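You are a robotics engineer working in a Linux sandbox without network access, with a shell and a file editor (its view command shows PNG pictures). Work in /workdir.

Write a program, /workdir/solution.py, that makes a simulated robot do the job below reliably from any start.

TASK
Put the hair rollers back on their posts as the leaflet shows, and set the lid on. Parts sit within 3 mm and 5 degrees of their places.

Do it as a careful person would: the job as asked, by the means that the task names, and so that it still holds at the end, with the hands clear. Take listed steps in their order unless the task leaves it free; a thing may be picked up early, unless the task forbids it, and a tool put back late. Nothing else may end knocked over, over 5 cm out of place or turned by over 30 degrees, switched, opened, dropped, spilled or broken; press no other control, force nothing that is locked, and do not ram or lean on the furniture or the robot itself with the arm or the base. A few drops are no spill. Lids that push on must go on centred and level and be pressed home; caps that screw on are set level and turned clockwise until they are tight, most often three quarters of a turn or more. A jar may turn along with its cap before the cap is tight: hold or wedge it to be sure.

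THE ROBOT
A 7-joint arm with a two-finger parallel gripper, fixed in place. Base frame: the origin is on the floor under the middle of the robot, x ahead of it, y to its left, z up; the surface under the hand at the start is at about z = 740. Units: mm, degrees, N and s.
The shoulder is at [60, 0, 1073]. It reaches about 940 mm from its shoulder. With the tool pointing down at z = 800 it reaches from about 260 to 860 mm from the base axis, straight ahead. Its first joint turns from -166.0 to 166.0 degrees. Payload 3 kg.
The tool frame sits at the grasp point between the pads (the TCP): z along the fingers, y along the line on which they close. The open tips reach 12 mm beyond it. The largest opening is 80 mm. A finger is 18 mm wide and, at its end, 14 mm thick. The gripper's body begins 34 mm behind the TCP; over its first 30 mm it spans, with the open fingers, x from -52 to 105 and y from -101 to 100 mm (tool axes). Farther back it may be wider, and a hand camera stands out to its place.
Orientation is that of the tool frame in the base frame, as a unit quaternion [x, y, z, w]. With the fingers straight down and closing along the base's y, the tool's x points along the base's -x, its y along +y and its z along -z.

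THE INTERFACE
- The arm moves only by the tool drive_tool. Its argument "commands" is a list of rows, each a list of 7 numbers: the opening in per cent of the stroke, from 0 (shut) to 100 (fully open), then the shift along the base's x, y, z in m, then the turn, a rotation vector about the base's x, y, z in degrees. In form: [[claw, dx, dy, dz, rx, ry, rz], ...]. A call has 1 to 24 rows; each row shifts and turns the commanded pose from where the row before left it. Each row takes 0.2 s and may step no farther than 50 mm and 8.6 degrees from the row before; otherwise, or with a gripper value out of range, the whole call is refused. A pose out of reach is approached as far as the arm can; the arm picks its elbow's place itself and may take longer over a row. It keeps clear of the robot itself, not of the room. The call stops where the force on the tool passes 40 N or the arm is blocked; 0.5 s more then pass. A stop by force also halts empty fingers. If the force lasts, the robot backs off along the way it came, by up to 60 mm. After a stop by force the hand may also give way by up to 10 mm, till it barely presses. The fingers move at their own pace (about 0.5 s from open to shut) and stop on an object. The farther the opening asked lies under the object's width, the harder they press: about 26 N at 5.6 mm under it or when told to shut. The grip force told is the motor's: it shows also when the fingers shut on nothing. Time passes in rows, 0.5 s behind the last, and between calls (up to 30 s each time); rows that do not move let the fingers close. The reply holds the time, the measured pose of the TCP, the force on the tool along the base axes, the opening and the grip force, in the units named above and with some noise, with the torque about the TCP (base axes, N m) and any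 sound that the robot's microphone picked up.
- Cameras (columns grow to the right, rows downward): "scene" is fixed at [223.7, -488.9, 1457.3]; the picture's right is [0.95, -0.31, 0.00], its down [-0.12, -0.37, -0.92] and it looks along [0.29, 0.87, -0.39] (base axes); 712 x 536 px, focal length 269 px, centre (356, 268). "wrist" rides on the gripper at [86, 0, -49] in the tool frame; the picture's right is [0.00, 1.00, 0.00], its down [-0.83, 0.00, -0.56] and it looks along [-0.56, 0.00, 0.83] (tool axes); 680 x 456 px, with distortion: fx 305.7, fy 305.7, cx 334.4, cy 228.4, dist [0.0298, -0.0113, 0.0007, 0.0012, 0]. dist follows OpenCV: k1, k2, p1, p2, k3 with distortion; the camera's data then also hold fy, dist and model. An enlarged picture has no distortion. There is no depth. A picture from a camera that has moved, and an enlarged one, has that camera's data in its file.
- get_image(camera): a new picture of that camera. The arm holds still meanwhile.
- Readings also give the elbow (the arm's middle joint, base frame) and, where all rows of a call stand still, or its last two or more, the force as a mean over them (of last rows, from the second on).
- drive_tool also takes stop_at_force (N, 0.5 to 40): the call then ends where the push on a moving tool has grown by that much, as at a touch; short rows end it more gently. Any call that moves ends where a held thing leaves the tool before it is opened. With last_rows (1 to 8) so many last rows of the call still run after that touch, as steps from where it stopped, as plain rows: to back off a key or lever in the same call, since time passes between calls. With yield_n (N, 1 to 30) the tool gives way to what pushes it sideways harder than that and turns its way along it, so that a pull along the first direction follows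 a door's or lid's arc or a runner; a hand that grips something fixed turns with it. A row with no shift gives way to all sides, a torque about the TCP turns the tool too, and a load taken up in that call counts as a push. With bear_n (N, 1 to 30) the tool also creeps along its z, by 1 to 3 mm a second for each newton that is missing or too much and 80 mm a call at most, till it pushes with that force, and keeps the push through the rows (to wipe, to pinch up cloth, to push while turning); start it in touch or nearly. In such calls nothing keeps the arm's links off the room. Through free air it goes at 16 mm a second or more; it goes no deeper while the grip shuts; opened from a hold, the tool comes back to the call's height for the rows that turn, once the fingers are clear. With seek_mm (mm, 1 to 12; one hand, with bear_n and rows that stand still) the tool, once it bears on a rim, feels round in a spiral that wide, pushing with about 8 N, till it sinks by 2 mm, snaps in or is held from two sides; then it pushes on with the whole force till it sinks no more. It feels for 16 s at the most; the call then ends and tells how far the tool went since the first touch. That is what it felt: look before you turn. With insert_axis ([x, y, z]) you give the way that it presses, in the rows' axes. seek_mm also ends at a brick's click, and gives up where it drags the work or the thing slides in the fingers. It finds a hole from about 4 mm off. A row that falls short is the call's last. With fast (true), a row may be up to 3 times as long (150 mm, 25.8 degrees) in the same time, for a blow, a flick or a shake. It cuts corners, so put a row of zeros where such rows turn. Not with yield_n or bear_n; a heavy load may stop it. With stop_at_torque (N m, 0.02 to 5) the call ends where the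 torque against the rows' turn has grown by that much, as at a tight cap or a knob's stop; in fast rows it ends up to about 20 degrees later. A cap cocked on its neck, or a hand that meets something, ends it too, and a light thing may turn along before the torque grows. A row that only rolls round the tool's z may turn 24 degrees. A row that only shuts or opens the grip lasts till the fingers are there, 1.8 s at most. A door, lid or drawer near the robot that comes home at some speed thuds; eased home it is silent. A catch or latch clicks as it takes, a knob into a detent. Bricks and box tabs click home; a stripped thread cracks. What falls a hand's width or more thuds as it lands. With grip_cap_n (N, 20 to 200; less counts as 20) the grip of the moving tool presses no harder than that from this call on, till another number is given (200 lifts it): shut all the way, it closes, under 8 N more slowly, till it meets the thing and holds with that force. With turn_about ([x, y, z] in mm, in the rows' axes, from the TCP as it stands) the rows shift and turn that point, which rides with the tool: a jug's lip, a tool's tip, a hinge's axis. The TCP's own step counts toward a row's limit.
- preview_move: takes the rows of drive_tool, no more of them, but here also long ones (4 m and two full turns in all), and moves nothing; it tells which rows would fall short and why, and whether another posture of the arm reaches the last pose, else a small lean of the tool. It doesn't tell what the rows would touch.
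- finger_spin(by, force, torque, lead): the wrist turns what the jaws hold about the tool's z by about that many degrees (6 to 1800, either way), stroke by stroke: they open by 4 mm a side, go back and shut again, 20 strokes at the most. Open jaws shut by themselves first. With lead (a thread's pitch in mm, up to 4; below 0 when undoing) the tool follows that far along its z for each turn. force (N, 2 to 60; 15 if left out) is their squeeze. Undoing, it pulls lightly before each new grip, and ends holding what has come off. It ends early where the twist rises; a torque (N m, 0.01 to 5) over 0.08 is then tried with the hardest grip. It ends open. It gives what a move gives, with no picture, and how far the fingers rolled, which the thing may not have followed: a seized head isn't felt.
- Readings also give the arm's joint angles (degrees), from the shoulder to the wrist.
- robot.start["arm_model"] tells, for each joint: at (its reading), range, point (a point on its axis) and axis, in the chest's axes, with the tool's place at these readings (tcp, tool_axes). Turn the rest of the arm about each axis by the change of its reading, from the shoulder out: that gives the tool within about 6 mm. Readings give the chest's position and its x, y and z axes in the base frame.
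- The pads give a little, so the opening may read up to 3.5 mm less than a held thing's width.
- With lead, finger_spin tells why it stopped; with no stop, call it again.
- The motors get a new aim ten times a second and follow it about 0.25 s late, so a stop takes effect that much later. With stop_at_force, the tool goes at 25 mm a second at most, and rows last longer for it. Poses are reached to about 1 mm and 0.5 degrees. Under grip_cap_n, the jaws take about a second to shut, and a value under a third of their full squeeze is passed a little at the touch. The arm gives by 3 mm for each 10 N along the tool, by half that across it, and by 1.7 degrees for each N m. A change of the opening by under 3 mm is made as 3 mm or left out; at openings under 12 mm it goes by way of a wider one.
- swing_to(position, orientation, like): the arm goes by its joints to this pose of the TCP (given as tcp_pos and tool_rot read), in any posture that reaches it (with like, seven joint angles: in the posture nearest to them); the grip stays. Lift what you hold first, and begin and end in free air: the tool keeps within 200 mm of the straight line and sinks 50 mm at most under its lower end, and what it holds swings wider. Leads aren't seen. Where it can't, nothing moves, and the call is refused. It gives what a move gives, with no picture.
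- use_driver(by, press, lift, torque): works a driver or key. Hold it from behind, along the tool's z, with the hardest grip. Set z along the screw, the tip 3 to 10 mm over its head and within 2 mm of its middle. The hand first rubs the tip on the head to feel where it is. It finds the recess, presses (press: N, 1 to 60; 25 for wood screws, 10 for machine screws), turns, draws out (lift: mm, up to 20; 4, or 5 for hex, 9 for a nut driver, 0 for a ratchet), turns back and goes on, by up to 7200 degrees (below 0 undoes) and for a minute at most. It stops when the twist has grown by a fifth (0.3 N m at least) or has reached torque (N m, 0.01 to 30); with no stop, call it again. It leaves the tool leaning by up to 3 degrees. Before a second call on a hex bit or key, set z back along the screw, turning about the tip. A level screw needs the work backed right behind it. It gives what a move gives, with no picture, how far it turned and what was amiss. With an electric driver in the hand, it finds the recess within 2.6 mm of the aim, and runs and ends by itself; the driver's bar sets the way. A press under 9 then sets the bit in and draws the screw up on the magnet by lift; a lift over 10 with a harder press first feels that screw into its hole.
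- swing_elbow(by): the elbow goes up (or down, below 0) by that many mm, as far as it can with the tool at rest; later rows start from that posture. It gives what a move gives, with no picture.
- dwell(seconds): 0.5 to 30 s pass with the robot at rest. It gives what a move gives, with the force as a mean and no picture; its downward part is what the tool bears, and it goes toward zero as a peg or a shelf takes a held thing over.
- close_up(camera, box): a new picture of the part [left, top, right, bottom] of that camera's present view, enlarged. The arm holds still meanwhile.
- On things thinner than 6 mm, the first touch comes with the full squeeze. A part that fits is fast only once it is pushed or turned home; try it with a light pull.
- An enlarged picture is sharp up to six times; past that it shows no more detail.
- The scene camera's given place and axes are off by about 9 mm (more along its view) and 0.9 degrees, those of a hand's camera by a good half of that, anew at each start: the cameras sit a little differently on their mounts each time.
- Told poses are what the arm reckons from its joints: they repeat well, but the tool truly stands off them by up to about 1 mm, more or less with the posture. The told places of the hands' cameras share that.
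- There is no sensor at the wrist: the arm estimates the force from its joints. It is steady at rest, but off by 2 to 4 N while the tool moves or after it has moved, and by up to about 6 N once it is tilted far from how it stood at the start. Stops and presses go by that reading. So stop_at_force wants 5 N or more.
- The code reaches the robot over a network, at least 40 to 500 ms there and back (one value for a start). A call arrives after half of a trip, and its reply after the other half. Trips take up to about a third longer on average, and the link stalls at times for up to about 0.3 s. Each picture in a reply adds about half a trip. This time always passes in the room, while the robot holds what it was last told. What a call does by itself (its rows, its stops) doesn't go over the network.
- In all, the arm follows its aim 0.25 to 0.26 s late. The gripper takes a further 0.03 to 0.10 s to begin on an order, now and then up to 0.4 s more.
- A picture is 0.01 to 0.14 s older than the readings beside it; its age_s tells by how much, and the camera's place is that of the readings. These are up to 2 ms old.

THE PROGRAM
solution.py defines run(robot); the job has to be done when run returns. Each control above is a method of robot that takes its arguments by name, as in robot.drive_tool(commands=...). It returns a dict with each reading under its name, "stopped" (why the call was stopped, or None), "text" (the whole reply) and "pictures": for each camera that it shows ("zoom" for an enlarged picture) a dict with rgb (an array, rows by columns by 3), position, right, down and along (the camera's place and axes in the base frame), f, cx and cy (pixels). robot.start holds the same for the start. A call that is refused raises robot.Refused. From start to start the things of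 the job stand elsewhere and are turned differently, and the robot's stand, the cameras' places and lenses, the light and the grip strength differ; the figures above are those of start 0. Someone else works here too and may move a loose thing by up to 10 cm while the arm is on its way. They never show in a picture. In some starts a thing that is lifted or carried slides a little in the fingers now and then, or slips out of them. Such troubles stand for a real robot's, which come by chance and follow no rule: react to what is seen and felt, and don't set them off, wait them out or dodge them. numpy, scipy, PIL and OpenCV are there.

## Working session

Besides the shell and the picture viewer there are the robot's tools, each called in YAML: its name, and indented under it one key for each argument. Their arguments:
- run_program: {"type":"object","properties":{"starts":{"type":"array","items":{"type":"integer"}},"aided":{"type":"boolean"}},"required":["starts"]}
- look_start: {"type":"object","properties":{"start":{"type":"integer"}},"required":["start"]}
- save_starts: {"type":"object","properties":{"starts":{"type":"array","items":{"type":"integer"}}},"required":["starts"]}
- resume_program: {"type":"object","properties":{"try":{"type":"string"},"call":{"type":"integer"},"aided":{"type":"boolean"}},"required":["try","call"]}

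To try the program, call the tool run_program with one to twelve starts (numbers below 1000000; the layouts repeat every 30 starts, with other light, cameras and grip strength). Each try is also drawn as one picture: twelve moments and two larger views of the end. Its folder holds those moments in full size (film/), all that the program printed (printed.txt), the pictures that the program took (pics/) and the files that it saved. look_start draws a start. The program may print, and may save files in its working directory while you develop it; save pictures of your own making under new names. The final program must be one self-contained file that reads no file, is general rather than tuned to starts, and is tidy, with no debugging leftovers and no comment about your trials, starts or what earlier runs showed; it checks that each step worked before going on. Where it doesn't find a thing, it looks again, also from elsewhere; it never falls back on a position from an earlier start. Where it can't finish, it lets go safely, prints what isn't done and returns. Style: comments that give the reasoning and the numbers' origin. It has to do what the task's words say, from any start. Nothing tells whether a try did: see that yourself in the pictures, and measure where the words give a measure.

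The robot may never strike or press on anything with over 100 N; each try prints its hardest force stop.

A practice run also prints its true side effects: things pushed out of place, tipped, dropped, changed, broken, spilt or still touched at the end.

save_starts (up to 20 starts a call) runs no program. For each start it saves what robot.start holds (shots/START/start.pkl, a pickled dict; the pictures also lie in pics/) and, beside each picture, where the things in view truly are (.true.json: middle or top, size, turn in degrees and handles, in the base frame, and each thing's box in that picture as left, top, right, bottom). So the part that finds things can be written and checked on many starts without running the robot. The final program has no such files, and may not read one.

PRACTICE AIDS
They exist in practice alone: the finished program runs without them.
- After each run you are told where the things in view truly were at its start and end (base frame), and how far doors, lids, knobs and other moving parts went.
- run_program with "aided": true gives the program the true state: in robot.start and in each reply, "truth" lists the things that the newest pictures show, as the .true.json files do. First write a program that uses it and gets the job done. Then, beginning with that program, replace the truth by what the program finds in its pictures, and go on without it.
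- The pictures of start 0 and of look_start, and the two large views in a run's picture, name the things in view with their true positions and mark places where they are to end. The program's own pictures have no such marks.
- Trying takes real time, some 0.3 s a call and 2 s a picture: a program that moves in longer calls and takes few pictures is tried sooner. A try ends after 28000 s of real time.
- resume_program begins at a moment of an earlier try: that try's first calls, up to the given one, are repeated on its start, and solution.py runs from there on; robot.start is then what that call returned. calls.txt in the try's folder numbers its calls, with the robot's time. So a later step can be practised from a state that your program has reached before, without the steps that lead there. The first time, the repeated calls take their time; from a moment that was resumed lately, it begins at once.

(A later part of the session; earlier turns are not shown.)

```bash
cd /workdir; sed -n 330,628p src/40_view.py
```

```text
    return Roller(roller.size, frame.origin, frame.axes[:, 2], roller.top_known), found


def dot_outline(_eye):
    rim = ring(DOT_RADIUS, 16)
    return rim + UP * ROLLER_LENGTH / 2, np.cross(UP, rim), rim


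def fit_held(held, view):
    """Where a roller (in the tool frame) now is in the fingers, and the share of its outline found.

    One picture shows only the direction in which each end lies. That is enough for the two ways
    in which a roller gives between the pads: it swings about them, and it slides along its axis.
    """
    def in_grip(outline):
        def placed(eye):
            points, tangents, sides = outline(own.inner(eye))
            return own.outer(points), tangents @ own.axes.T, sides @ own.axes.T
        return placed

    endways = abs(held.axis[1]) > 0.7
    grip = Frame(np.zeros(3), turn("y", 0 if endways else np.degrees(np.arctan2(held.axis[0], held.axis[2]))))
    own = grip.inverse() @ held.frame()
    view = view.unmasked()      # the camera lies in the plane midway between the pads, so they hide none of it
    purity = 100 * view.tint(held.size) / (view.grey + 15)      # blind to the hand's own shadow
    traces = [(view, purity, in_grip(roller_outline(held.size)))]
    if held.top_known and unit(CAMERA_IN_TOOL - held.top) @ held.axis > 0.2:
        traces.append((view, view.redness, in_grip(dot_outline)))
    give = (20 if endways else 0.3, 0.3, 20, 0.05, 40, 0.05)
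    _, unmoved = fit_outline(view.tool @ grip, traces, np.full(6, 1e-3), (2,), 6)
    fits = [(held, unmoved + 0.1)]      # it has seldom moved, so a move has to fit clearly better
    for slide, swing in lattice((0, -6, 6), (0, -10, 10, -22, 22)) if unmoved < 0.9 else ():
        guess = (view.tool @ grip).nudged(np.array([0, 0, slide, 0, swing, 0]))
        moved, found = fit_outline(guess, traces, give, (4, 3, 2, 1.5, 1.5, 2), 6)
        fits.append((held.moved(view.tool.inverse() @ moved @ grip.inverse()), found))
    return max(fits, key=lambda fit: fit[1])


def other_rollers(view, bench, known):
    """Rollers that lie or stand on their heads: coloured patches that the known ones leave unexplained."""
    spare = view.open > 0
    for roller in known:
        spare &= ~view.shadow(roller.rims(1.5))
    found = []
    for size in SIZES:
        mask = cv2.morphologyEx(np.uint8(view.coloured(size) & spare), cv2.MORPH_OPEN, np.ones((3, 3)))
        count, labels, stats, centres = cv2.connectedComponentsWithStats(mask)
        for label in range(1, count):
            middle = view.on_level(centres[label], bench.table + size.radius)
            distance = np.linalg.norm(middle - view.frame.origin)
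            area = stats[label, cv2.CC_STAT_AREA] * (distance / view.focal[0]) ** 2
            if distance < 520 and area > 2.5 * size.radius ** 2 and bench.on_table(middle):
                roller = explain_patch(view, bench, size, (labels == label), centres[label], spare)
                if roller is not None:
                    found.append(roller)
    return found


def explain_patch(view, bench, size, blob, centre, spare):
    """The resting pose of a roller that covers a coloured patch best, or None."""
    guesses = []
    for floor in (0, DECK_HEIGHT):
        for axis in [-UP, *ring(1, 24)[:12]]:
            height = floor + (ROLLER_LENGTH / 2 if axis[2] else size.radius)
            middle = view.on_level(centre, bench.table + height)
            if bench.over_heater(middle) == (floor > 0):
                guesses.append(Roller(size, middle, axis, top_known=False))

    def match(roller):
        shadow = view.shadow(roller.rims()) & spare
        return (shadow & blob).sum() / max((shadow | blob).sum(), 1)

    fits = []
    for guess in sorted(guesses, key=match)[-3:]:
        give = (15, 0.01, 15, 0.01, 15, 0.01) if guess.lying else (15, 15, 0.01, 0.01, 0.01, 0.01)
        roller, found = fit_roller(guess, [view], give, (9, 6, 4, 2.5, 2))
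        fits.append((match(roller) + found / 2, roller))
    score, roller = max(fits, key=lambda fit: fit[0], default=(0, None))
    return roller if score > 1.0 and bench.on_table(roller.middle) else None


def standing_rollers(view, bench):
    """The loose rollers that stand dot up, on the table or the deck.

    A sight line to a dot crosses both levels. Where both would do, the outline's size decides.
    """
    found = []
    for low in upright_rollers(view, bench, 0):
        high = Roller(low.size, view.on_level(view.project(low.top), low.top[2] + DECK_HEIGHT) - UP * ROLLER_LENGTH / 2, UP)
        if any(np.linalg.norm(high.middle - seat.middle) < 8 for seat in bench.seated()):
            continue
        options = [roller for roller in (low, high) if bench.over_heater(roller.middle) == (roller is high)]
        if len(options) == 2:
            options = [max(options, key=lambda roller: fit_roller(roller, [view], np.full(6, 0.1), (2.5,))[1])]
        found += [roller for roller in options if confirmed(view, roller)]
    return found


def rollers_in(view, bench, hidden=()):
    """The loose rollers that a picture shows, but for known ones that it shows only in part."""
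    standing = standing_rollers(view, bench)
    return standing + other_rollers(view, bench, [*standing, *hidden, *bench.seated()])


def confirmed(view, roller):
    """Whether the roller's colour fills the place where its whole body should appear."""
    points = roller.middle + np.linspace(-22, 22, 7)[:, None] * roller.axis
    points = points[view.sees(points)]
    any_roller = np.any([view.coloured(size) for size in SIZES], axis=0)
    return not len(points) or view.sample(any_roller, points).mean() > 0.4


def calibrate(camera, views, bench):
    """Find how the hand camera really sits from the same dots in several views.

    Returns the dots' positions and the median miss in mm.
    """
    dots, sightings = [], []
    for view in views:
        for roller in upright_rollers(view, bench, 0) + upright_rollers(view, bench, DECK_HEIGHT):
            if bench.over_heater(roller.top) != (roller.top[2] > bench.table + ROLLER_LENGTH + 10):
                continue
            # Before calibration a dot is up to 12 mm off; like rollers stand farther apart than 30.
            same = [n for n, dot in enumerate(dots) if np.linalg.norm(dot - roller.top) < 18]
            if not same:
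                dots.append(roller.top)
            sightings.append((view, same[0] if same else len(dots) - 1, view.project(roller.top)))
    often = [n for n in range(len(dots)) if sum(number == n for _, number, _ in sightings) >= 3]
    if len(often) < 4:
        return [], np.inf
    groups = [(view, [often.index(n) for v, n, _ in sightings if v is view and n in often],
               np.array([pixel for v, n, pixel in sightings if v is view and n in often])) for view in views]

    def misses(values):
        camera.error, places = values[:6], values[6:].reshape(-1, 3)
        across = [np.cross(places[numbers] - view.frame.origin, view.rays(pixels))
                  for view, numbers, pixels in groups if numbers]
        return np.r_[np.vstack(across).ravel(), 0.1 * values[:6] / [5, 5, 5, 0.5, 0.5, 0.5]]   # the task's figures

    fit = least_squares(misses, np.r_[camera.error, np.ravel([dots[n] for n in often])], loss="cauchy", f_scale=0.5)
    camera.error = fit.x[:6]
    return fit.x[6:].reshape(-1, 3), np.median(np.linalg.norm(fit.fun[:-6].reshape(-1, 3), axis=1))


def end_mark(view, roller):
    """+1 if the picture shows that the dot is at the roller's supposed top, -1 if at its foot, else 0."""
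    frame = roller.frame()
    eye = frame.inner(view.frame.origin)
    end = np.sign(eye[2])
    face = UP * end * ROLLER_LENGTH / 2
    middle = frame.outer(face + np.vstack([ring(0.7, 6), ring(1.5, 8)]))
    brim = frame.outer(face + ring(roller.size.radius - 3))
    if end * unit(eye - face)[2] < 0.45 or not view.sees(brim).all():
        return 0
    if view.sample(view.coloured(roller.size), brim).mean() < 0.7:      # something else is in front of it
        return 0
    inner, outer = (np.array([np.median(view.sample(view.rgb[..., k], points)) for k in range(3)])
                    for points in (middle, brim))
    # The dot is as red as any roller or redder, with little blue; the hole is a darker shade of the roller.
    if inner[0] > 0.72 * outer[0] and inner[0] > 1.9 * inner[2]:
        return int(end)
    return -int(end) if inner.sum() < 0.72 * outer.sum() and inner[0] < 0.72 * outer[0] else 0


# ---------------------------------------------------------------------------------
# The leaflet and the lid. Both are found by their cream colour on a bluish grey ground.
# ---------------------------------------------------------------------------------


def creaminess(view):
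    return view.grey + 3 * view.redness


def leaflet_outline(_eye=None):
    points, tangents, normals = rectangle((LEAFLET_LENGTH / 2, LEAFLET_HALF_WIDTH), 20, 8)
    upright = np.array([[0, 0, 1], [0, 1, 0], [1, 0, 0]])
    return points @ upright + UP * LEAFLET_LENGTH / 2, tangents @ upright, normals @ upright


def find_leaflet(view, bench):
    """The leaflet's frame, searched for behind the heater, or None."""
    image = np.minimum(creaminess(view), 1.1 * np.percentile(creaminess(view), 90))
    points, _, normals = leaflet_outline()
    places = [bench.leaning(LEAFLET_NEAR_X + x, y) for x, y in lattice(np.arange(-80, 81, 5), np.arange(-170, 171, 5))]
    inside, outside = (np.array([place.outer(points + by * normals) for place in places]) for by in (-4, 5))
    steps = np.clip(view.sample(image, inside) - view.sample(image, outside), -40, 40)
    best = places[np.sum(steps * view.sees(inside) * view.sees(outside), axis=1).argmax()]
    leaflet, found = fit_outline(best, [(view, image, leaflet_outline)], (6, 10, 2, 0.2, 2, 2), (7, 5, 4), 12)
    return leaflet if found > 0.4 else None


def yellowness(view):
    """In light and shade alike this is about 18 on the lid's handle and 0 on the lid round it."""
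    return view.rgb[..., :2].mean(2) - view.rgb[..., 2]


def handle_outline(eye):
    """The outline of a rounded block: those edges of its core that the sight lines graze, moved out."""
    core, points, tangents, sides = HANDLE_HALF - HANDLE_ROUNDING, [], [], []
    for along in np.eye(3):
        for a, b in lattice((-1, 1), (-1, 1)):
            side = a * np.roll(along, 1) + b * np.roll(along, 2)
            edge = core * (side + np.linspace(-0.85, 0.85, 12)[:, None] * along)
            out = unit(np.cross(edge[0] - eye, along))
            out *= np.sign(out @ side)
            if (out * side >= 0).all():
                points.append(edge + HANDLE_ROUNDING * out)
                tangents.append(np.tile(along, (12, 1)))
                sides.append(np.tile(out, (12, 1)))
    return np.vstack(points), np.vstack(tangents), np.vstack(sides)


def fit_lid(lid, views, give, reaches):
    """Refine the clear lid's frame on its opaque handle. Returns it and the share of the outline found."""
    traces = [(view, yellowness(view), handle_outline) for view in views]
    handle, found = fit_outline(lid.raised(HANDLE_LEVEL), traces, give, reaches, 5)
    return handle.raised(-HANDLE_LEVEL), found


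def spot_lid(view, bench):
    """Roughly where one picture shows the lid, taking it to be level, or None."""
    yellow = cv2.GaussianBlur(yellowness(view), (0, 0), 1) * (view.saturation < 0.35) * view.open
    corners = lattice(*((HANDLE_HALF - 1.3)[:, None] * [-1, 1])) + HANDLE_LEVEL * UP

    def match(lid, blob):
        shadow = view.shadow(lid.outer(corners))
        return (shadow & blob).sum() / (shadow | blob).sum()

    best, found = 0.72, None
    for least in (8, 12):
        mask = cv2.morphologyEx(np.uint8(yellow > least), cv2.MORPH_OPEN, np.ones((5, 5)))
        count, labels, stats, centres = cv2.connectedComponentsWithStats(mask)
        # It stands on the table or the heater, or has come to rest on the rollers.
        for label, floor in lattice(np.arange(1, count), np.arange(0, 106, 17.5)):
            label = int(label)
            middle = view.on_level(centres[label], bench.table + floor + HANDLE_LEVEL)
            area = stats[label, cv2.CC_STAT_AREA] * (np.linalg.norm(middle - view.frame.origin) / view.focal[0]) ** 2
            if 900 < area < 2800 and bench.on_table(middle):    # a long face is 1200 mm2, and the others add to that
                blob = labels == label
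                for yaw in range(0, 180, 10):
                    lid = Frame.level(middle - HANDLE_LEVEL * UP, yaw)
                    if match(lid, blob) > best:
                        best, found = match(lid, blob), lid
    return found


def measure_lid(views, bench):
    """The lid's frame, however it is tilted, from pictures taken from several sides; or None."""
    sightings = [(view, lid) for view in views for lid in [spot_lid(view, bench)] if lid]
    if len(sightings) < 2:
        return None
    eyes = np.array([view.frame.origin for view, _ in sightings])
    rays = unit(np.array([lid.outer(HANDLE_LEVEL * UP) for _, lid in sightings]) - eyes)
    middle = least_squares(lambda point: np.cross(point - eyes, rays).ravel(), eyes[0] + 200 * rays[0]).x
    handle = Frame(middle, sightings[0][1].axes)
    guesses = [handle.nudged(np.r_[0, 0, 0, tilt]).raised(-HANDLE_LEVEL) for tilt in lattice((0, -20, 20), (0, -15, 15), (0,))]
    fits = [fit_lid(guess, views, (10, 10, 10, 5, 10, 10), (6, 4, 3, 2, 1.5, 1.2)) for guess in guesses]
    lid, found = max(fits, key=lambda fit: fit[1] + 0.5 * fit[0].axes[2, 2])
    # So narrow a handle shows a tilt only to a few degrees; a smaller one is taken to be none.
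    if angle_between(lid.axes[:, 2], UP) < 6:
        level = Frame.level(lid.outer(HANDLE_LEVEL * UP) - HANDLE_LEVEL * UP, lid.yaw)
        lid, found = fit_lid(level, views, (10, 10, 10, 1e-3, 1e-3, 10), (2, 1.5, 1.2))
    return lid if found > 0.5 else None


def is_seated(view, seat):
    """Whether the picture shows a dot of the right roller where it is when the roller is home."""
    dot = find_dot(view, seat.top)
    return dot is not None and np.linalg.norm(dot - seat.top) < 3 and has_top(view, seat.size, dot)


def in_each_other(a, b):
    spine = a.middle + np.linspace(-20, 20, 5)[:, None] * a.axis
    return rod_distance(spine, b.middle, b.axis, b.size.radius, ROLLER_LENGTH).min() < a.size.radius / 2


def same_roller(roller, others):
    """The one of the others that is this roller, unmoved but for errors of measurement, or None."""
    return next((other for other in others if other.size is roller.size and abs(other.axis @ roller.axis) > 0.97
                 and np.linalg.norm(other.middle - roller.middle) < 8), None)


def in_sight(view, points, roller, bench):
    """Which of a roller's points are in the picture, near enough, and not behind something else."""
    eye = view.frame.origin
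    lines = points[:, None] + np.linspace(0.03, 0.6, 40)[:, None] * (eye - points[:, None])
    free = bench.distance(lines, [roller]).min(axis=1) > 1
    return view.sees(points) & free & (np.linalg.norm(points - eye, axis=1) < 520)


def denied(views, roller, bench):
    """Whether most pictures with a free sight of its place show no such colour there."""
    spine = roller.middle + np.linspace(-20, 20, 5)[:, None] * roller.axis
    votes = []
    for view in views:
        free = in_sight(view, spine, roller, bench)
        if free.sum() >= 3:
            votes.append(view.sample(view.coloured(roller.size), spine[free]).mean() < 0.5)
    return len(votes) > 0 and np.mean(votes) > 0.5
```

```bash
cd /workdir; cat src/80_survey.py
```

```text
# ---------------------------------------------------------------------------------
# Getting about and finding things
# ---------------------------------------------------------------------------------

# Heights of the TCP over the table, at which a carried part clears the seated rollers by 28 or 18 mm.
CARRY_HEIGHT = DECK_HEIGHT + 2 * ROLLER_LENGTH - GRIP_DEPTH + 28
LID_CARRY_HEIGHT = DECK_HEIGHT + ROLLER_LENGTH + HANDLE_GRIP + 18
# Looks over the table as (x, y, yaw, slant, distance) from the heater's site. They cover it from
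# the front edge to the leaflet, and from all sides, which is what the calibration needs.
ROUND_OF_LOOKS = ((0, -10, 0, 15, 270), (-130, -200, -10, 15, 290), (20, -240, -70, 25, 280),
                  (170, -240, -10, 20, 270), (40, -200, 70, 25, 290), (90, -110, 150, 15, 270))
# More looks, at the places where only a roller that was dropped or moved gets to.
WIDER_LOOKS = ((-220, 0, 0, 15, 300), (-220, 230, 10, 15, 300), (60, 240, 20, 25, 300), (150, 60, 0, 15, 260),
               (-230, -380, -20, 15, 300), (280, -300, -20, 35, 320), (20, -440, -40, 20, 330))
LID_LOOKS = ((-70, 240), (60, 240), (0, 0), (-190, 200), (-200, -50), (60, -250))


class Survey:
    """Keeps the bench's model true to the pictures."""

    def __init__(self, robot):
        self.robot, self.arm = robot, Arm(robot)
        self.bench = None
        self.held = None        # the roller in the fingers, in the tool frame
        self.held_lid = None    # likewise the lid's frame

    def travel(self, goal):
        height, load = CARRY_HEIGHT, None
        if self.held:
            load = roller_balls(self.held)
        if self.held_lid:
            height, load = LID_CARRY_HEIGHT, lid_balls(self.held_lid)
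        width = max(self.arm.width, self.arm.claw * STROKE / 100)
        self.arm.move(route(self.bench, self.arm.pose, goal, height, width, load), 40.0 if load is None else 30.0)

    def look_at(self, target, yaws, slant, distance):
        """A view of the target from about there, or None if the hand can't get there."""
        for farther in (0, 40, -30):
            pose = viewpoint(self.bench, target, yaws, slant, distance + farther)
            if pose is not None:
                self.travel(pose)
                return self.arm.look()
        return None

    def heater_guesses(self):
        """Where the heater seems to be: in the first pictures, then in a sweep of the hand round the robot."""
        pictures = self.robot.start["pictures"]
        scene = Camera()
        yield spot_heater(View(pictures["scene"], scene), (250, 250), 650)
        view = self.arm.view(pictures["wrist"])
        yield spot_heater(view, view.frame.origin, 550)
        for bearing in (30, 65, 100, -5, -40):
            # This close to the robot and this high the hand is clear of the bench, wherever that is.
            goal = np.array([*(SHOULDER + turn("z", bearing) @ [400, 0, 20]), bearing, 0, 0])
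            self.arm.move([goal])
            view = self.arm.look()
            yield spot_heater(view, view.frame.origin, 550)

    def find_heater(self):
        for guess in self.heater_guesses():
            if guess is None:
                continue
            away = guess.axes[:, 0] @ (guess.origin - SHOULDER) > 0
            self.bench = Bench(Frame.level(guess.origin, guess.yaw + 180 * (not away)))
            view = self.look_at(guess.outer(UP * DECK_HEIGHT), self.bench.site.yaw, 25, 330)
            if view is None:
                continue
            self.arm.camera.balance(view.rgb)
            near = spot_heater(view, guess.origin, 120)
            if near is None:
                continue
            heater, found = fit_heater(near, [view], (8, 5, 3), height_give=5)
            if found > 0.5:
                yaw = self.bench.site.yaw + wrap(heater.yaw - self.bench.site.yaw, 180)
                self.bench = Bench(Frame.level([*heater.origin[:2], TABLE_GUESS], yaw))
                return
        raise Setback("the heater is not to be seen")

    def refit_heater(self, views):
        """The heater is loose too: fit it where it was, and if that fits poorly search round about."""
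        bench = self.bench

        def fit(guess):
            yaw = bench.heater.yaw + wrap(guess.yaw - bench.heater.yaw, 180)
            return fit_heater(Frame.level([*guess.origin[:2], bench.table], yaw), views, (8, 5, 3, 2))

        heater, found = fit(bench.heater)
        if found < 0.6:
            # Seated rollers hide much of the rim, so a faint match is worth a fit.
            guesses = filter(None, (spot_heater(view, bench.heater.origin, 130, least=0.15) for view in views))
            heater, found = max([(heater, found), *map(fit, guesses)], key=lambda option: option[1])
        print("  refit", bench.heater.inner(heater.origin).round(1), round(heater.yaw - bench.heater.yaw, 1), round(found, 2))
        if found < 0.45:
            raise Setback("the heater's edge does not fit the pictures")
        bench.heater = heater

    def look_over_heater(self):
        """Two views of the whole deck, to which the heater's place is fitted afresh."""
        bench = self.bench
        views = [self.look_at(bench.heater.outer(DECK_HEIGHT * UP), bench.site.yaw + yaw, slant, 290)
                 for yaw, slant in ((0, 10), (70, 20))]
        views = list(filter(None, views))
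        self.refit_heater(views)
        return views

    def find_leaflet(self):
        bench = self.bench
        for aside, distance in ((0, 450), (-100, 400), (80, 500)):
            view = self.look_at(bench.site.outer([LEAFLET_NEAR_X, aside, 50]), bench.site.yaw, 50, distance)
            bench.leaflet = view and find_leaflet(view, bench)
            if bench.leaflet:
                return view

    def look_round(self, looks, shift=(0, 0)):
        site = self.bench.site
        views = [self.look_at(site.outer([x + shift[0], y + shift[1], 40]), site.yaw + yaw, slant, distance)
                 for x, y, yaw, slant, distance in looks]
        return [view for view in views if view]

    def set_up(self):
        """Find the heater, leaflet, lid and rollers, and calibrate the camera on the way."""
        self.find_heater()
        bench, camera = self.bench, self.arm.camera
        leaflet_view = self.find_leaflet()
        views = []
        for shift in ((0, 0), (-50, 40)):
            views += self.look_round(ROUND_OF_LOOKS, shift)
            calibrate(camera, views, bench)
            dots, miss = calibrate(camera, views, bench)      # once more, as the dots are now found better
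            if miss < 0.6:
                break
        else:
            raise Setback("the camera could not be calibrated")
        over_table = dots[:, 2] - ROLLER_LENGTH
        table = np.median(np.where(over_table > bench.table + DECK_HEIGHT / 2, over_table - DECK_HEIGHT, over_table))
        bench.site.origin[2] = table
        self.refit_heater(views)
        bench.site = bench.heater
        bench.heater = max((bench.site @ Frame.level((0, 0, 0), flip) for flip in (0, 180)),
                           key=lambda heater: posts_fit(heater, views))
        print("posts", [posts_fit(bench.site @ Frame.level((0, 0, 0), flip), views).round(1) for flip in (0, 180)], bench.site.origin.round(1), camera.error.round(2), miss)
        if leaflet_view:
            bench.leaflet = find_leaflet(leaflet_view, bench) or bench.leaflet
        self.take_stock(views)
        self.spot_lid()

    def look_again(self):
        """Take stock from the usual round of looks, and from a wider one if a roller is missing."""
        bench, views = self.bench, []
        for looks in (ROUND_OF_LOOKS, WIDER_LOOKS):
            views += self.look_round(looks)
            self.refit_heater(views)
            self.take_stock(views)
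            print("  stock", sorted(bench.filled), [(r.size.name[0], r.middle.round().tolist(), r.axis.round(1).tolist()) for r in bench.loose if not r.upright], len(bench.loose))
            if len(bench.loose) + len(bench.filled) >= ROLLER_COUNT:
                break

    def identify(self, roller):
        """Look at a lying roller's ends, to learn which has the dot."""
        for end in (1, -1):
            face = roller.middle + end * roller.axis * ROLLER_LENGTH / 2
            view = self.look_at(face, heading(-end * roller.axis), 45, 190) if roller.lying else None
            if view:
                self.read_ends([view])
            if roller.top_known:
                return

    def take_stock(self, views):
        """List the loose rollers afresh from several views."""
        bench = self.bench
        bench.filled = {number for number, seat in enumerate(seats(bench.heater))
                        if any(is_seated(view, seat) for view in views)}
        sightings = [(view, roller) for view in views for roller in rollers_in(view, bench)]
        # Dots are surer than outlines, and near sightings surer than far ones.
        sightings.sort(key=lambda s: (not s[1].top_known, np.linalg.norm(s[1].middle - s[0].frame.origin)))
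        bench.loose = []
        for _, roller in sightings:
            if not any(in_each_other(roller, other) for other in bench.loose) and not denied(views, roller, bench):
                bench.loose.append(roller)
        self.read_ends(views)

    def update(self, view):
        """Bring the list of loose rollers up to date with one more picture."""
        bench = self.bench
        kept = [old for old in bench.loose if not denied([view], old, bench)]
        seen = rollers_in(view, bench, [old for old in kept if not in_sight(view, old.rims(), old, bench).all()])
        for new in seen:
            old = same_roller(new, kept)
            if old and old.top_known and not new.top_known:
                new.axis, new.top_known = new.axis * np.sign(new.axis @ old.axis), True
        bench.loose = seen + [old for old in kept if not any(in_each_other(old, new) for new in seen)]
        self.read_ends([view])

    def read_ends(self, views):
        for roller in self.bench.loose:
            votes = 0 if roller.top_known else sum(end_mark(view, roller) for view in views)
            if votes:
                roller.axis, roller.top_known = np.sign(votes) * roller.axis, True

    def spot_lid(self):
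        """Look for the lid, first where it was last. Returns the view that shows it, or None."""
        bench = self.bench
        places = [] if bench.lid is None else [bench.lid.origin]
        for place in places + list(bench.site.outer([(x, y, 0) for x, y in LID_LOOKS])):
            view = self.look_at(place + HANDLE_LEVEL * UP, bench.site.yaw, 25, 290)
            lid = view and spot_lid(view, bench)
            if lid:
                bench.lid = lid
                return view
        return None

    def measure_lid(self):
        bench = self.bench
        if self.spot_lid() is None:
            raise Setback("the lid is not to be seen")
        handle, views = bench.lid.outer(HANDLE_LEVEL * UP), []
        towards = heading(handle - SHOULDER)
        for yaw, slant in ((0, 10), (-50, 40), (50, 40), (0, 45), (100, 25)):
            views += filter(None, [self.look_at(handle, towards + yaw, slant, 200)])
            lid = measure_lid(views, bench) if len(views) >= 3 else None
            if lid:
                bench.lid = lid
                return
        raise Setback("the lid's handle does not fit the pictures")
```

```bash
cd /workdir; cat src/85_job.py; cat dev_tail.py build.sh
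```

```text
# ---------------------------------------------------------------------------------
# The job
# ---------------------------------------------------------------------------------

HOVER = 65.0        # over a grasp, for the last look at it
TOUCH = 8.0         # N: well over the force reading's error of 2 to 4 N
ONTO_POST = POST_HEIGHT - DECK_HEIGHT       # how far a roller slides down its post
MOST_STEPS, MOST_SETBACKS = 70, 7


class Job(Survey):
    def __init__(self, robot):
        super().__init__(robot)
        self.span = 0.0         # the width of what the fingers hold
        self.checked = False    # whether all rollers have been seen on their posts
        self.closed = False     # whether the lid has been seen in its place

    # ----- gripping and letting go

    def close_in(self, grasp):
        """From over a grasp, go down gently, shut the fingers and check their width."""
        arm = self.arm
        arm.aim_fingers(grasp.span + 2 * TAKE_GAP)
        arm.move([shifted(grasp.pose, back * way_out(grasp.pose)) for back in (HOVER, 45)])
        if arm.feel(grasp.pose, TOUCH) > 3:
            raise Setback("the fingers met something on their way down")
        arm.shut(grasp.span)
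        self.span = grasp.span
        if not arm.holds(self.span):
            raise Setback(f"the fingers closed to {arm.width} mm, on a part that is {self.span:.0f} mm wide")

    def let_go(self, gap):
        """Open no wider than there is room for, and draw the fingers out upwards."""
        arm = self.arm
        arm.open_to(self.span + 2 * gap)
        self.held = self.held_lid = None
        arm.move([shifted(arm.pose, HOVER * way_out(arm.pose))], 12.0)
        arm.aim_fingers(STROKE)

    # ----- rollers

    def take(self, roller, choose):
        """Grip and lift a roller by the grasp that choose gives. False if it is no longer there to be had."""
        bench, arm = self.bench, self.arm
        grasp = choose(roller)
        for _ in range(3):
            self.travel(shifted(grasp.pose, HOVER * way_out(grasp.pose)))
            self.update(arm.look())
            roller = same_roller(roller, bench.loose)
            grasp = roller and choose(roller)
            if not grasp:
                print("  changed")
                return False
            if np.abs(shifted(grasp.pose, HOVER * way_out(grasp.pose)) - arm.pose).max() < 10:
                break
        else:
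            self.travel(shifted(grasp.pose, HOVER * way_out(grasp.pose)))
        print(" take", roller.size.name, roller.middle.round(), roller.axis.round(1), roller.top_known, grasp.pose.round(), round(grasp.cost))
        self.close_in(grasp)
        bench.loose.remove(roller)
        self.held = centred(roller.moved(tool_frame(arm.pose).inverse()))
        arm.move([shifted(arm.pose, 30 * way_out(arm.pose))], 10.0)
        return True

    def check_load(self):
        """Look at the roller in the fingers, which may have slid. Returns the view, with the roller masked."""
        view = self.arm.look()
        held, found = fit_held(self.held, view)
        print("  load", self.arm.width, "foot", (held.foot - self.held.foot).round(1), "top", (held.top - self.held.top).round(1), round(found, 2))
        if not self.arm.holds(self.span):
            raise Setback("the roller has slipped out of the fingers")
        # The fit is good to about 1 mm at the end far from the camera and 2 mm at the near one.
        slid = np.linalg.norm(held.foot - self.held.foot) > 1.7 or np.linalg.norm(held.top - self.held.top) > 3
        if found > 0.4 and slid:
            self.held = held
        view.hide(self.held.moved(view.tool).rims(3))
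        mark = 0 if self.held.top_known else end_mark(view.unmasked(), self.held.moved(view.tool))
        if mark:
            self.held = Roller(self.held.size, self.held.middle, mark * self.held.axis)
        return view

    def put_down(self):
        """Set the held roller on a free patch of the table: dot up if the grasp allows it, else lying."""
        bench, arm = self.bench, self.arm
        self.travel(shifted(arm.pose, UP * (bench.table + CARRY_HEIGHT - arm.pose[2])))
        self.check_load()
        near = arm.pose[:3]
        for _ in range(3):
            held = self.held
            spot = spot_for(bench, held, self.span, near)
            if spot is None:
                raise Setback("there is no room to put a roller down")
            self.travel(shifted(spot.pose, 25 * UP))
            self.check_load()
            if self.held is held:
                break
        short = arm.feel(shifted(spot.pose, -3 * UP), TOUCH)
        roller = self.held.moved(tool_frame(arm.pose))
        print("  down", spot.pose.round(), round(short, 1), roller.middle.round(1), roller.axis.round(2))
        if short > 10:
            raise Setback("the roller met something on its way down to the table")
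        self.let_go(TAKE_GAP)
        bench.loose.append(roller)
        self.update(arm.look())

    def relocate(self, roller):
        bench = self.bench
        if not roller.top_known:
            self.identify(roller)
        if not moving_grasp(bench, roller):
            roller = in_the_way(bench, roller)
            if roller is None:
                raise Setback("the hand can't get at a roller")
        if self.take(roller, lambda roller: moving_grasp(bench, roller)):
            self.put_down()

    def post_pose(self, number, heater, yaws):
        poses = holding_poses(self.held, seats(heater)[number].middle, yaws)
        pose, _ = self.bench.best_pose(poses, self.span + 2 * LEAVE_GAP, least_gap=1)
        if pose is None:
            raise Setback("the hand has no room at the post")
        return pose

    def mount(self, number):
        """Slide the held roller down its post, let go and check that it is home."""
        bench, arm = self.bench, self.arm
        for attempt in range(3):
            if attempt:
                self.look_over_heater()
            pose = self.post_pose(number, bench.heater, ALL_ROUND)
            self.travel(shifted(pose, (ONTO_POST + 27) * UP))
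            view = self.check_load()
            # The arm's small errors differ from pose to pose; a fit from here takes them out.
            heater, found = fit_heater(bench.heater, [view], (4, 3, 2))
            print("  heater", bench.heater.inner(heater.origin).round(1), round(found, 2))
            if found < 0.4 and not attempt:
                continue
            pose = self.post_pose(number, heater if found > 0.5 else bench.heater, pose[3] + np.array([0, -7, 7]))
            arm.move([shifted(pose, (ONTO_POST + back) * UP) for back in (27, 8)])
            short = arm.feel(shifted(pose, -2 * UP), TOUCH + 2)
            print("  mount", number, pose.round(), round(short, 1))
            if short > ONTO_POST - 10 and attempt:      # it stands on the post's tip again
                arm.seek(4)
                short = arm.feel(np.r_[arm.pose[:2], pose[2] - 2, arm.pose[3:]], TOUCH + 6)
                print("  sought", (arm.pose - pose).round(1))
            if short < 5:
                break
        else:
            raise Setback("the roller does not go down on its post")
        self.let_go(LEAVE_GAP)
        if not is_seated(arm.look(), seats(bench.heater)[number]):
            raise Setback("the roller is not seen on its post")
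        bench.filled.add(number)

    def fill(self, number):
        """Take the next step towards filling that seat."""
        bench = self.bench
        seat = seats(bench.heater)[number]
        rollers = [roller for roller in bench.loose if roller.size is seat.size]
        if not rollers:
            raise Setback(f"no {seat.size.name} roller is to be seen")
        ready = [(mounting_grasp(bench, roller, seat), roller) for roller in rollers if roller.upright]
        _, roller = min((option for option in ready if option[0]), key=lambda option: option[0].cost, default=(0, None))
        first = endangered(bench, number)
        if roller is None or first not in (None, roller):
            self.relocate(first or rollers[0])
        elif self.take(roller, lambda roller: mounting_grasp(bench, roller, seat)):
            self.mount(number)

    # ----- the lid

    def drag_lid(self):
        """Slide a lid whose handle is out of reach nearer, with the shut finger tips pressed on its top."""
        bench, arm = self.bench, self.arm
        plan = lid_drag(bench)
        if plan is None:
            raise Setback("the lid is out of reach")
        pose, shift = plan
        print(" drag", pose.round(), shift.round())
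        arm.aim_fingers(0)
        self.travel(shifted(pose, 25 * UP))
        short = arm.feel(shifted(pose, -8 * UP), TOUCH)
        print("  touch", short, arm.force)
        arm.drive([shifted(arm.pose, shift)], stride=8.0, bear_n=10)
        print("  dragged", (arm.pose - pose).round(1), arm.force)
        arm.move([shifted(arm.pose, 40 * UP)])
        arm.aim_fingers(STROKE)
        bench.lid = Frame(bench.lid.origin + shift, bench.lid.axes)

    def take_lid(self, grasp):
        """Grip and lift the lid. False if it is no longer where it was."""
        bench, arm = self.bench, self.arm
        self.travel(shifted(grasp.pose, HOVER * way_out(grasp.pose)))
        lid, found = fit_lid(bench.lid, [arm.look()], (10, 10, 0.01, 1e-3, 1e-3, 0.3), (5, 3, 2, 1.5))
        print(" lid", bench.lid.inner(lid.origin).round(1), round(found, 2), grasp.pose.round())
        grasp = found > 0.5 and lid_grasp(bench, lid)
        if not grasp:
            return False
        self.close_in(grasp)
        self.held_lid, bench.lid = tool_frame(arm.pose).inverse() @ lid, None
        arm.move([shifted(arm.pose, 30 * UP)], 8.0)
        return True

    def check_lid(self):
        """Look at the handle in the fingers, where it may have slid. Returns the view."""
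        view = self.arm.look()
        if not self.arm.holds(self.span):
            raise Setback("the lid has slipped out of the fingers")
        lid, found = fit_lid(view.tool @ self.held_lid, [view.unmasked()], (10, 1, 10, 0.05, 1, 0.2), (7, 5, 3, 2, 1.5, 1))
        step = (view.tool @ self.held_lid).inverse() @ lid
        print("  in hand", step.origin.round(1), Rotation.from_matrix(step.axes).as_rotvec(degrees=True).round(1), round(found, 2))
        if found > 0.5:
            self.held_lid = view.tool.inverse() @ lid
        return view

    def set_lid(self):
        """Lower the held lid round the rollers, press it home and let go."""
        bench, arm = self.bench, self.arm

        def seated_pose():
            pose = lid_pose(bench, self.held_lid, lid_seat(bench.heater))
            if pose is None:
                raise Setback("the hand has no room over the heater")
            return pose

        self.travel(shifted(seated_pose(), (LID_CARRY_HEIGHT - HANDLE_GRIP - RIM_HEIGHT) * UP))
        # The last look is taken just before the lid's edge gets to the deck.
        for height in (DECK_HEIGHT - RIM_HEIGHT + 8, -3):
            view = self.check_lid()
            heater, found = fit_heater(bench.heater, [view], (4, 3, 2))
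            print("  heater", bench.heater.inner(heater.origin).round(1), round(found, 2))
            pose = seated_pose()
            arm.move([np.r_[pose[:2], arm.pose[2], pose[3:]]])
            over = arm.feel(shifted(pose, height * UP), TOUCH + 4) + height
        print("  set", pose.round(1), round(over, 1), (arm.pose - pose).round(1), arm.force)
        bench.lid = tool_frame(arm.pose) @ self.held_lid
        self.let_go(TAKE_GAP)

    def close(self):
        """Take the next step towards having the lid on."""
        bench = self.bench
        self.measure_lid()
        off = lid_seat(bench.heater).inverse() @ bench.lid
        print(" lid at", off.origin.round(1), Rotation.from_matrix(off.axes).as_euler("ZXY", degrees=True).round(1))
        self.closed = is_home(bench.lid, bench.heater)
        if not self.closed:
            grasp = lid_grasp(bench, bench.lid)
            if grasp is None:
                self.drag_lid()
            elif self.take_lid(grasp):
                self.set_lid()

    # ----- the whole

    def check_seats(self):
        """Before the lid goes on, see that every roller is still home."""
        bench = self.bench
        views = self.look_over_heater()
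        self.checked = all(any(is_seated(view, seat) for view in views) for seat in seats(bench.heater))
        if not self.checked:
            raise Setback("a roller is not seen on its post")

    def empty_hand(self):
        """Put down what the fingers still hold, and draw them out of wherever they are."""
        bench, arm = self.bench, self.arm
        arm.rest()
        if self.held and arm.holds(self.span):
            self.put_down()
        elif self.held_lid and arm.holds(self.span):
            self.set_lid()
        elif arm.claw < 100:
            if self.held_lid:       # it is somewhere under the hand
                bench.lid = Frame.level([*arm.pose[:2], bench.table + RIM_HEIGHT], arm.pose[3])
            self.span = arm.width
            self.let_go(LEAVE_GAP)

    def work(self):
        """Go on step by step. After a setback, find out afresh where everything is."""
        setbacks, unsure = 0, False
        for _ in range(MOST_STEPS):
            try:
                if unsure:
                    self.empty_hand()
                    if not self.checked:
                        self.look_again()
                    unsure = False
                empty = sorted(set(range(ROLLER_COUNT)) - self.bench.filled)
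                if empty:
                    self.fill(empty[0])
                elif not self.checked:
                    self.check_seats()
                else:
                    self.close()
            except (Setback, self.robot.Refused) as setback:
                print("Setback:", setback)
                setbacks, unsure = setbacks + 1, True
            if self.closed or setbacks >= MOST_SETBACKS:
                return

    def withdraw(self):
        """Leave with empty fingers. What they still hold is first lowered until it rests on something."""
        bench, arm = self.bench, self.arm
        if arm.holds(self.span):
            arm.feel(np.r_[arm.pose[:2], bench.table + FINGER_REACH, arm.pose[3:]], TOUCH)
            self.let_go(LEAVE_GAP)
        arm.aim_fingers(STROKE)
        self.travel(np.r_[bench.site.outer([-230, -80, 250]), wound_yaws(bench.site.origin, [bench.site.yaw])[0], 0, 0])

    def report(self):
        filled = len(self.bench.filled) if self.bench else 0
        if filled < ROLLER_COUNT:
            print(f"Not done: {ROLLER_COUNT - filled} of the rollers are not on their posts.")
        print("Done: the rollers are on their posts and the lid is on." if self.closed else "Not done: the lid is not on.")


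def run(robot):
    np.set_printoptions(suppress=True)
    job = Job(robot)
    for stages in ((job.set_up, job.work), (job.withdraw,)):
        try:
            for stage in stages:
                stage()
        except (Setback, robot.Refused) as setback:
            print("Setback:", setback)
        if job.bench is None:
            break
    job.report()


# ---- dev recorder
import pickle as _pk, traceback as _tb, builtins as _bi, time as _tm
_LOG=[]; _OUT=[]
def print(*a):
    _OUT.append(f'{len(_LOG):4d} '+' '.join(map(str,a)))
class _Rec:
    def __init__(s, robot):
        s.r=robot; s.start=robot.start; s.Refused=robot.Refused; s.log=_LOG
    def __getattr__(s, name):
        f=getattr(s.r,name)
        def call(**kw):
            if len(_LOG)>_MAX_CALLS: raise RuntimeError('dev call limit')
            out=f(**kw); o=dict(out); o['pictures']={c:{k:v for k,v in p.items() if k!='rgb'} for c,p in out.get('pictures',{}).items()}
            s.log.append((name,kw,o))
            if out.get('stopped') and 'as much as was asked' not in out['stopped']: print(f'   [stopped: {out["stopped"][:90]}]')
            if 'sound' in out['text']: print('   [',[l for l in out['text'].split('\n') if 'sound' in l],']')
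            return out
        return call
_MAX_CALLS=600
def _wrap(body):
    def run(robot):
        rec=_Rec(robot); t=_tm.time()
        try: body(rec)
        except Exception: _OUT.append(_tb.format_exc()); _bi.print(_tb.format_exc()[-300:])
        finally:
            st=dict(robot.start); st['pictures']={c:{k:v for k,v in p.items() if k!='rgb'} for c,p in st.get('pictures',{}).items()}
            _pk.dump((st,rec.log),open('log.pkl','wb')); open('out.txt','w').write('\n'.join(_OUT)+'\n')
            _bi.print(round(_tm.time()-t),'s;',' | '.join(l[:70] for l in _OUT if 'Setback' in l or l[5:6].isupper()))
    return run
if 'run' in globals(): run=_wrap(run)
#!/bin/bash
# build.sh [dev]: concatenate src into solution.py (dev adds the call recorder)
cd /workdir; cat src/[0-9]*.py > sol.py
if [ -n "$1" ]; then cat sol.py dev_tail.py $2 > solution.py; else cp sol.py solution.py; fi
```

```bash
cd /workdir; cat runs/019_start41/out.txt; cat runs/019_start41/calls.txt | head -20; ls runs/019_start41/pics; cat calls.py replay.py t_rep.py mont.py
```

```text
  10 Setback: the heater is not to be seen
  10 Not done: 13 of the rollers are not on their posts.
  10 Not done: the lid is not on.
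1 2.7 s drive_tool
2 2.8 s get_image
3 5.4 s drive_tool
4 5.6 s get_image
5 8.4 s drive_tool
6 8.5 s get_image
7 14.1 s drive_tool
8 14.3 s get_image
9 16.9 s drive_tool
10 17.1 s get_image
000_scene.json
000_scene.png
000_wrist.json
000_wrist.png
002_wrist.json
002_wrist.png
005_wrist.json
005_wrist.png
007_wrist.json
007_wrist.png
010_wrist.json
010_wrist.png
012_wrist.json
012_wrist.png
import sys,replay,numpy as np
np.set_printoptions(suppress=True,linewidth=170)
st,log=replay.load(sys.argv[1])
for n in range(int(sys.argv[2]),int(sys.argv[3])+1):
    nm,k,o=log[n-1]
    if nm=='drive_tool':
        C=np.array(k['commands']); print(n,len(C),'claw',C[0,0].round(),'sum',(C[:,1:4].sum(0)*1000).round(1),{a:b for a,b in k.items() if a!='commands'},'t',o['time'],o['tcp_pos'],'F',o['force'],'w',o['gripper_width'],o['grasp_force'],(o['stopped'] or '')[:150])
    else: print(n,nm,[p['file'].split('/')[-1] for p in o['pictures'].values()])
import pickle, cv2, numpy as np, glob
class End(Exception): pass
def load(run):
    st,log=pickle.load(open(f'runs/{run}/log.pkl','rb'))
    files=sorted(glob.glob(f'runs/{run}/pics/*.png'),key=lambda f:(int(f.split('/')[-1].split('_')[0]),f))
    for c,p in st['pictures'].items():
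        p['file']=f'runs/{run}/pics/000_{c}.png'; p['rgb']=cv2.imread(p['file'])[...,::-1].copy()
    files=[f for f in files if '/000_' not in f]
    for nm,k,o in log:
        for c,p in o['pictures'].items(): p['file']=files.pop(0)
    return st,log
def full(p): return dict(p,rgb=cv2.imread(p['file'])[...,::-1].copy())
class Fake:
    Refused=type('Refused',(Exception,),{})
    def __init__(s,run,stop=None): s.run=run; s.start,s.log=load(run); s.n=0; s.stop=stop or len(s.log)
    def __getattr__(s,name):
        def call(**kw):
            if s.n>=s.stop: raise End('log over')
            nm,k,o=s.log[s.n]; s.n+=1
            if nm!=name: raise End(f'call {s.n}: {nm} logged, {name} asked')
            o=dict(o); o['pictures']={c:full(p) for c,p in o['pictures'].items()}
            return o
        return call
def views(run,arm,only=None):
    """all wrist pictures of a run as {call number: View}"""
    st,log=load(run); out={}
    for n,(nm,k,o) in enumerate(log,1):
        if 'gripper_width' in o: arm.note(o)
        for c,p in o['pictures'].items():
            if only is None or n in only: out[n]=arm.view(full(p)); out[n].file=p['file']
    return out
import sys,replay,numpy as np
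np.set_printoptions(suppress=True,linewidth=170)
import sol
from sol import *
def job_of(run):
    """a Job whose moves are skipped and whose looks give the log's pictures in turn"""
    r=replay.Fake(run); j=Job(r); arm=j.arm; look=arm.look
    def nxt():
        while r.log[r.n][0]!='get_image':
            if 'tcp_pos' in r.log[r.n][2]: arm.note(r.log[r.n][2])
            r.n+=1
        return look()
    arm.look=nxt; j.travel=lambda goal:None; arm.move=lambda *a,**k:None
    return j,r
def job_after_setup(run):
    j,r=job_of(run); j.set_up(); return j,r
def show(b): print([(r.size.name[0],r.middle.round().tolist(),r.axis.round(1).tolist() if not r.upright else 'up',r.top_known) for r in b.loose])
def draw(view,pts,col=(0,255,0),im=None,k=2):
    if im is None: im=cv2.resize(np.clip(view.rgb,0,255).astype(np.uint8)[...,::-1],None,fx=k,fy=k,interpolation=cv2.INTER_CUBIC)
    for p in (view.project(pts)+0.5)*k-0.5: cv2.circle(im,tuple(np.round(p*8).astype(int)),8,col,-1,cv2.LINE_AA,3)
    return im
import sys, cv2, numpy as np
# usage: mont.py out cols scale files...
out,cols,sc=sys.argv[1],int(sys.argv[2]),float(sys.argv[3])
ims=[cv2.imread(f) for f in sys.argv[4:]]
H=max(i.shape[0] for i in ims); W=max(i.shape[1] for i in ims)
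T=[]
for f,i in zip(sys.argv[4:],ims):
    c=np.zeros((H,W,3),np.uint8); c[:i.shape[0],:i.shape[1]]=i
    c=cv2.resize(c,None,fx=sc,fy=sc,interpolation=cv2.INTER_AREA)
    cv2.putText(c,f.split('/')[-1][:-4],(3,14),0,0.45,(0,255,255),1)
    T.append(c)
while len(T)%cols: T.append(np.zeros_like(T[0]))
cv2.imwrite(out,np.vstack([np.hstack(T[i:i+cols]) for i in range(0,len(T),cols)]))
```

```bash
cd /workdir; cat runs/019_start30/out.txt | cut -c1-200 | head -70
```

```text
  16   refit [-1.9  5.3 -0. ] -0.1 0.91
  16 posts [np.float32(8.7), np.float32(3.8)] [635.  330.3 740.1] [ 8.95 -2.87  3.84  0.13 -0.44 -0.06] 0.09713164668951234
  21  take large [420. 106. 771.] [0. 0. 1.] True [420. 106. 794.  15.   0.   0.] 0
  27   load 37.0 foot [0.8 0.  0.5] top [-1.6 -0.   0.6] 0.81
  27   heater [-0.4 -0.  -0. ] 0.86
  29   mount 0 [686. 414. 836.  37.  -0.  -0.] 2.1
  34  take large [431. 187. 771.] [0. 0. 1.] True [431. 187. 794.  30.   0.   0.] 0
  40   load 36.8 foot [0.8 0.2 0.6] top [-0.7  0.2  0.6] 0.84
  40   heater [-0.3 -0.1 -0. ] 0.76
  42   mount 1 [686. 358. 835.  45.  -0.  -0.] 2.1
  47  take large [783. 252. 771.] [0. 0. 1.] True [783. 252. 794.  30.   0.   0.] 0
  53   load 37.8 foot [0.7 0.2 0.6] top [-1.8  0.2  0.7] 0.76
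  53   heater [ 0.1 -0.  -0. ] 0.76
  55   mount 2 [686. 302. 835.  45.   0.  -0.] 2.0
  58 Setback: the hand can't get at a roller
  71   refit [-0.   0.1 -0. ] -0.0 0.81
  71   stock [0, 1, 2] [('s', [732.0, 81.0, 753.0], [0.3, 0.9, 0.0]), ('m', [846.0, 87.0, 755.0], [1.0, -0.2, 0.0])] 10
  71 Setback: the hand can't get at a roller
  85   refit [ 0.  -0.1  0. ] 0.0 0.83
  85   stock [0, 1, 2] [('s', [732.0, 81.0, 753.0], [0.3, 1.0, 0.0]), ('m', [846.0, 87.0, 755.0], [1.0, -0.2, 0.0])] 10
  85 Setback: the hand can't get at a roller
  99   refit [0.  0.2 0. ] 0.0 0.82
  99   stock [0, 1, 2] [('s', [732.0, 81.0, 753.0], [0.3, 0.9, 0.0]), ('m', [846.0, 87.0, 755.0], [1.0, -0.2, 0.0])] 10
  99 Setback: the hand can't get at a roller
 113   refit [ 0. -0. -0.] -0.0 0.82
 113   stock [0, 1, 2] [('s', [732.0, 81.0, 753.0], [0.3, 0.9, 0.0]), ('m', [846.0, 87.0, 755.0], [1.0, -0.2, 0.0])] 10
 113 Setback: the hand can't get at a roller
 127   refit [-0.   0.1  0. ] -0.0 0.83
 127   stock [0, 1, 2] [('s', [732.0, 81.0, 753.0], [0.3, 0.9, 0.0]), ('m', [846.0, 87.0, 755.0], [1.0, -0.2, 0.0])] 10
 127 Setback: the hand can't get at a roller
 141   refit [-0.1 -0.1  0. ] -0.0 0.81
 141   stock [0, 1, 2] [('s', [732.0, 81.0, 753.0], [0.3, 0.9, 0.0]), ('m', [846.0, 87.0, 755.0], [1.0, -0.2, 0.0])] 10
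 141 Setback: the hand can't get at a roller
 143 Not done: 10 of the rollers are not on their posts.
 143 Not done: the lid is not on.
```

```bash
cd /workdir; python mont.py v/m.png 3 0.7 runs/019_start41/pics/*.png
```

```text
(no output)
```

View /workdir/v/m.png

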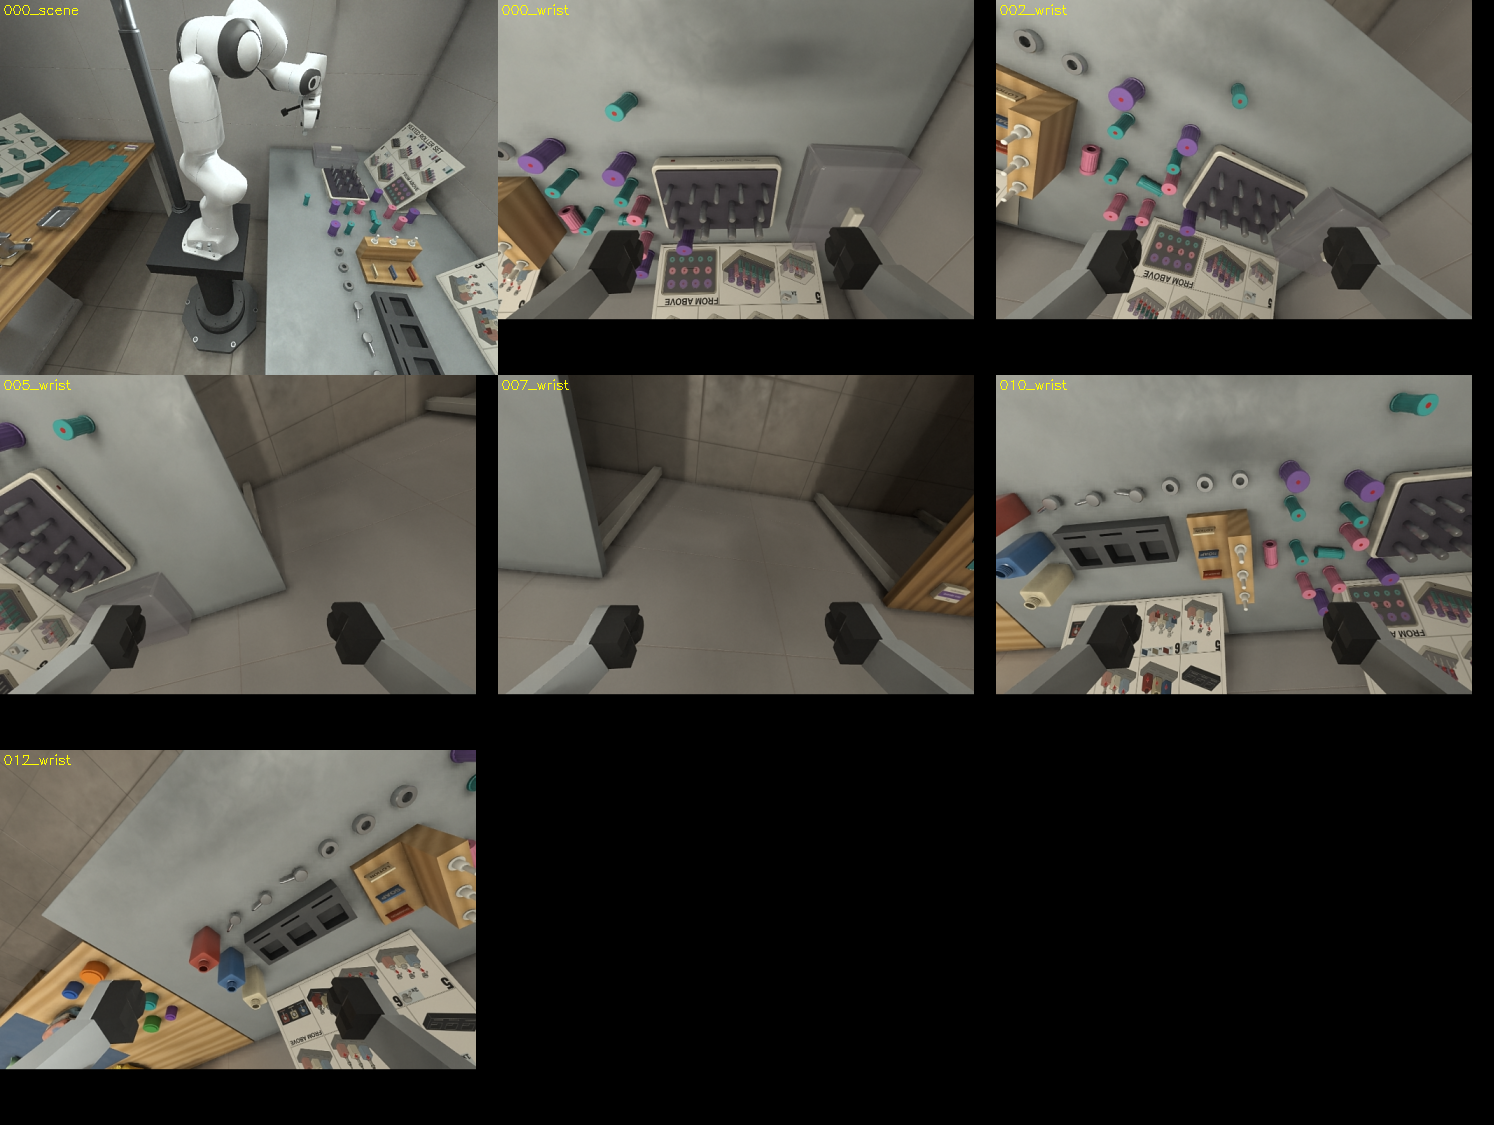

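```bash
cd /workdir; ls shots | sort -n | tr '\n' ' '; cat truths.py; nproc
```

```text
0 1 2 3 4 5 6 7 8 9 10 11 12 13 14 15 16 17 18 19 20 21 22 23 24 25 26 27 28 29 import json
def things(s):
    out={}
    for c in ('scene','wrist'):
        for t in json.load(open(f'shots/{s}/pics/000_{c}.true.json'))['things']:
            out[(t['name'],tuple(t['centre']))]=t
    return list(out.values())
if __name__=='__main__':
  for s in range(30):
    T=things(s)
    print('--',s, {n:sum(t['name'].startswith(n) for t in T) for n in ('large','medium','small')})
    for t in T:
        if 'hair' not in t['name'] or t['tilt']>0: print('   ',t['name'],t['centre'],t['size'],t['yaw'],t['tilt'],t['foot_top_z'])
HY={0:330,1:380,2:380,3:430,4:330,5:380,6:380,8:430,9:430,10:430,11:380,12:430,13:330,14:430,15:480,16:330,18:330,19:430,20:330,21:430,22:330,24:330,25:330,26:430,27:380,28:430,29:330}
HEAT={k:(635,y,0) for k,y in HY.items()}; HEAT.update({7:(428,541,45),23:(357,612,45),17:(70,635,90)})
2
```

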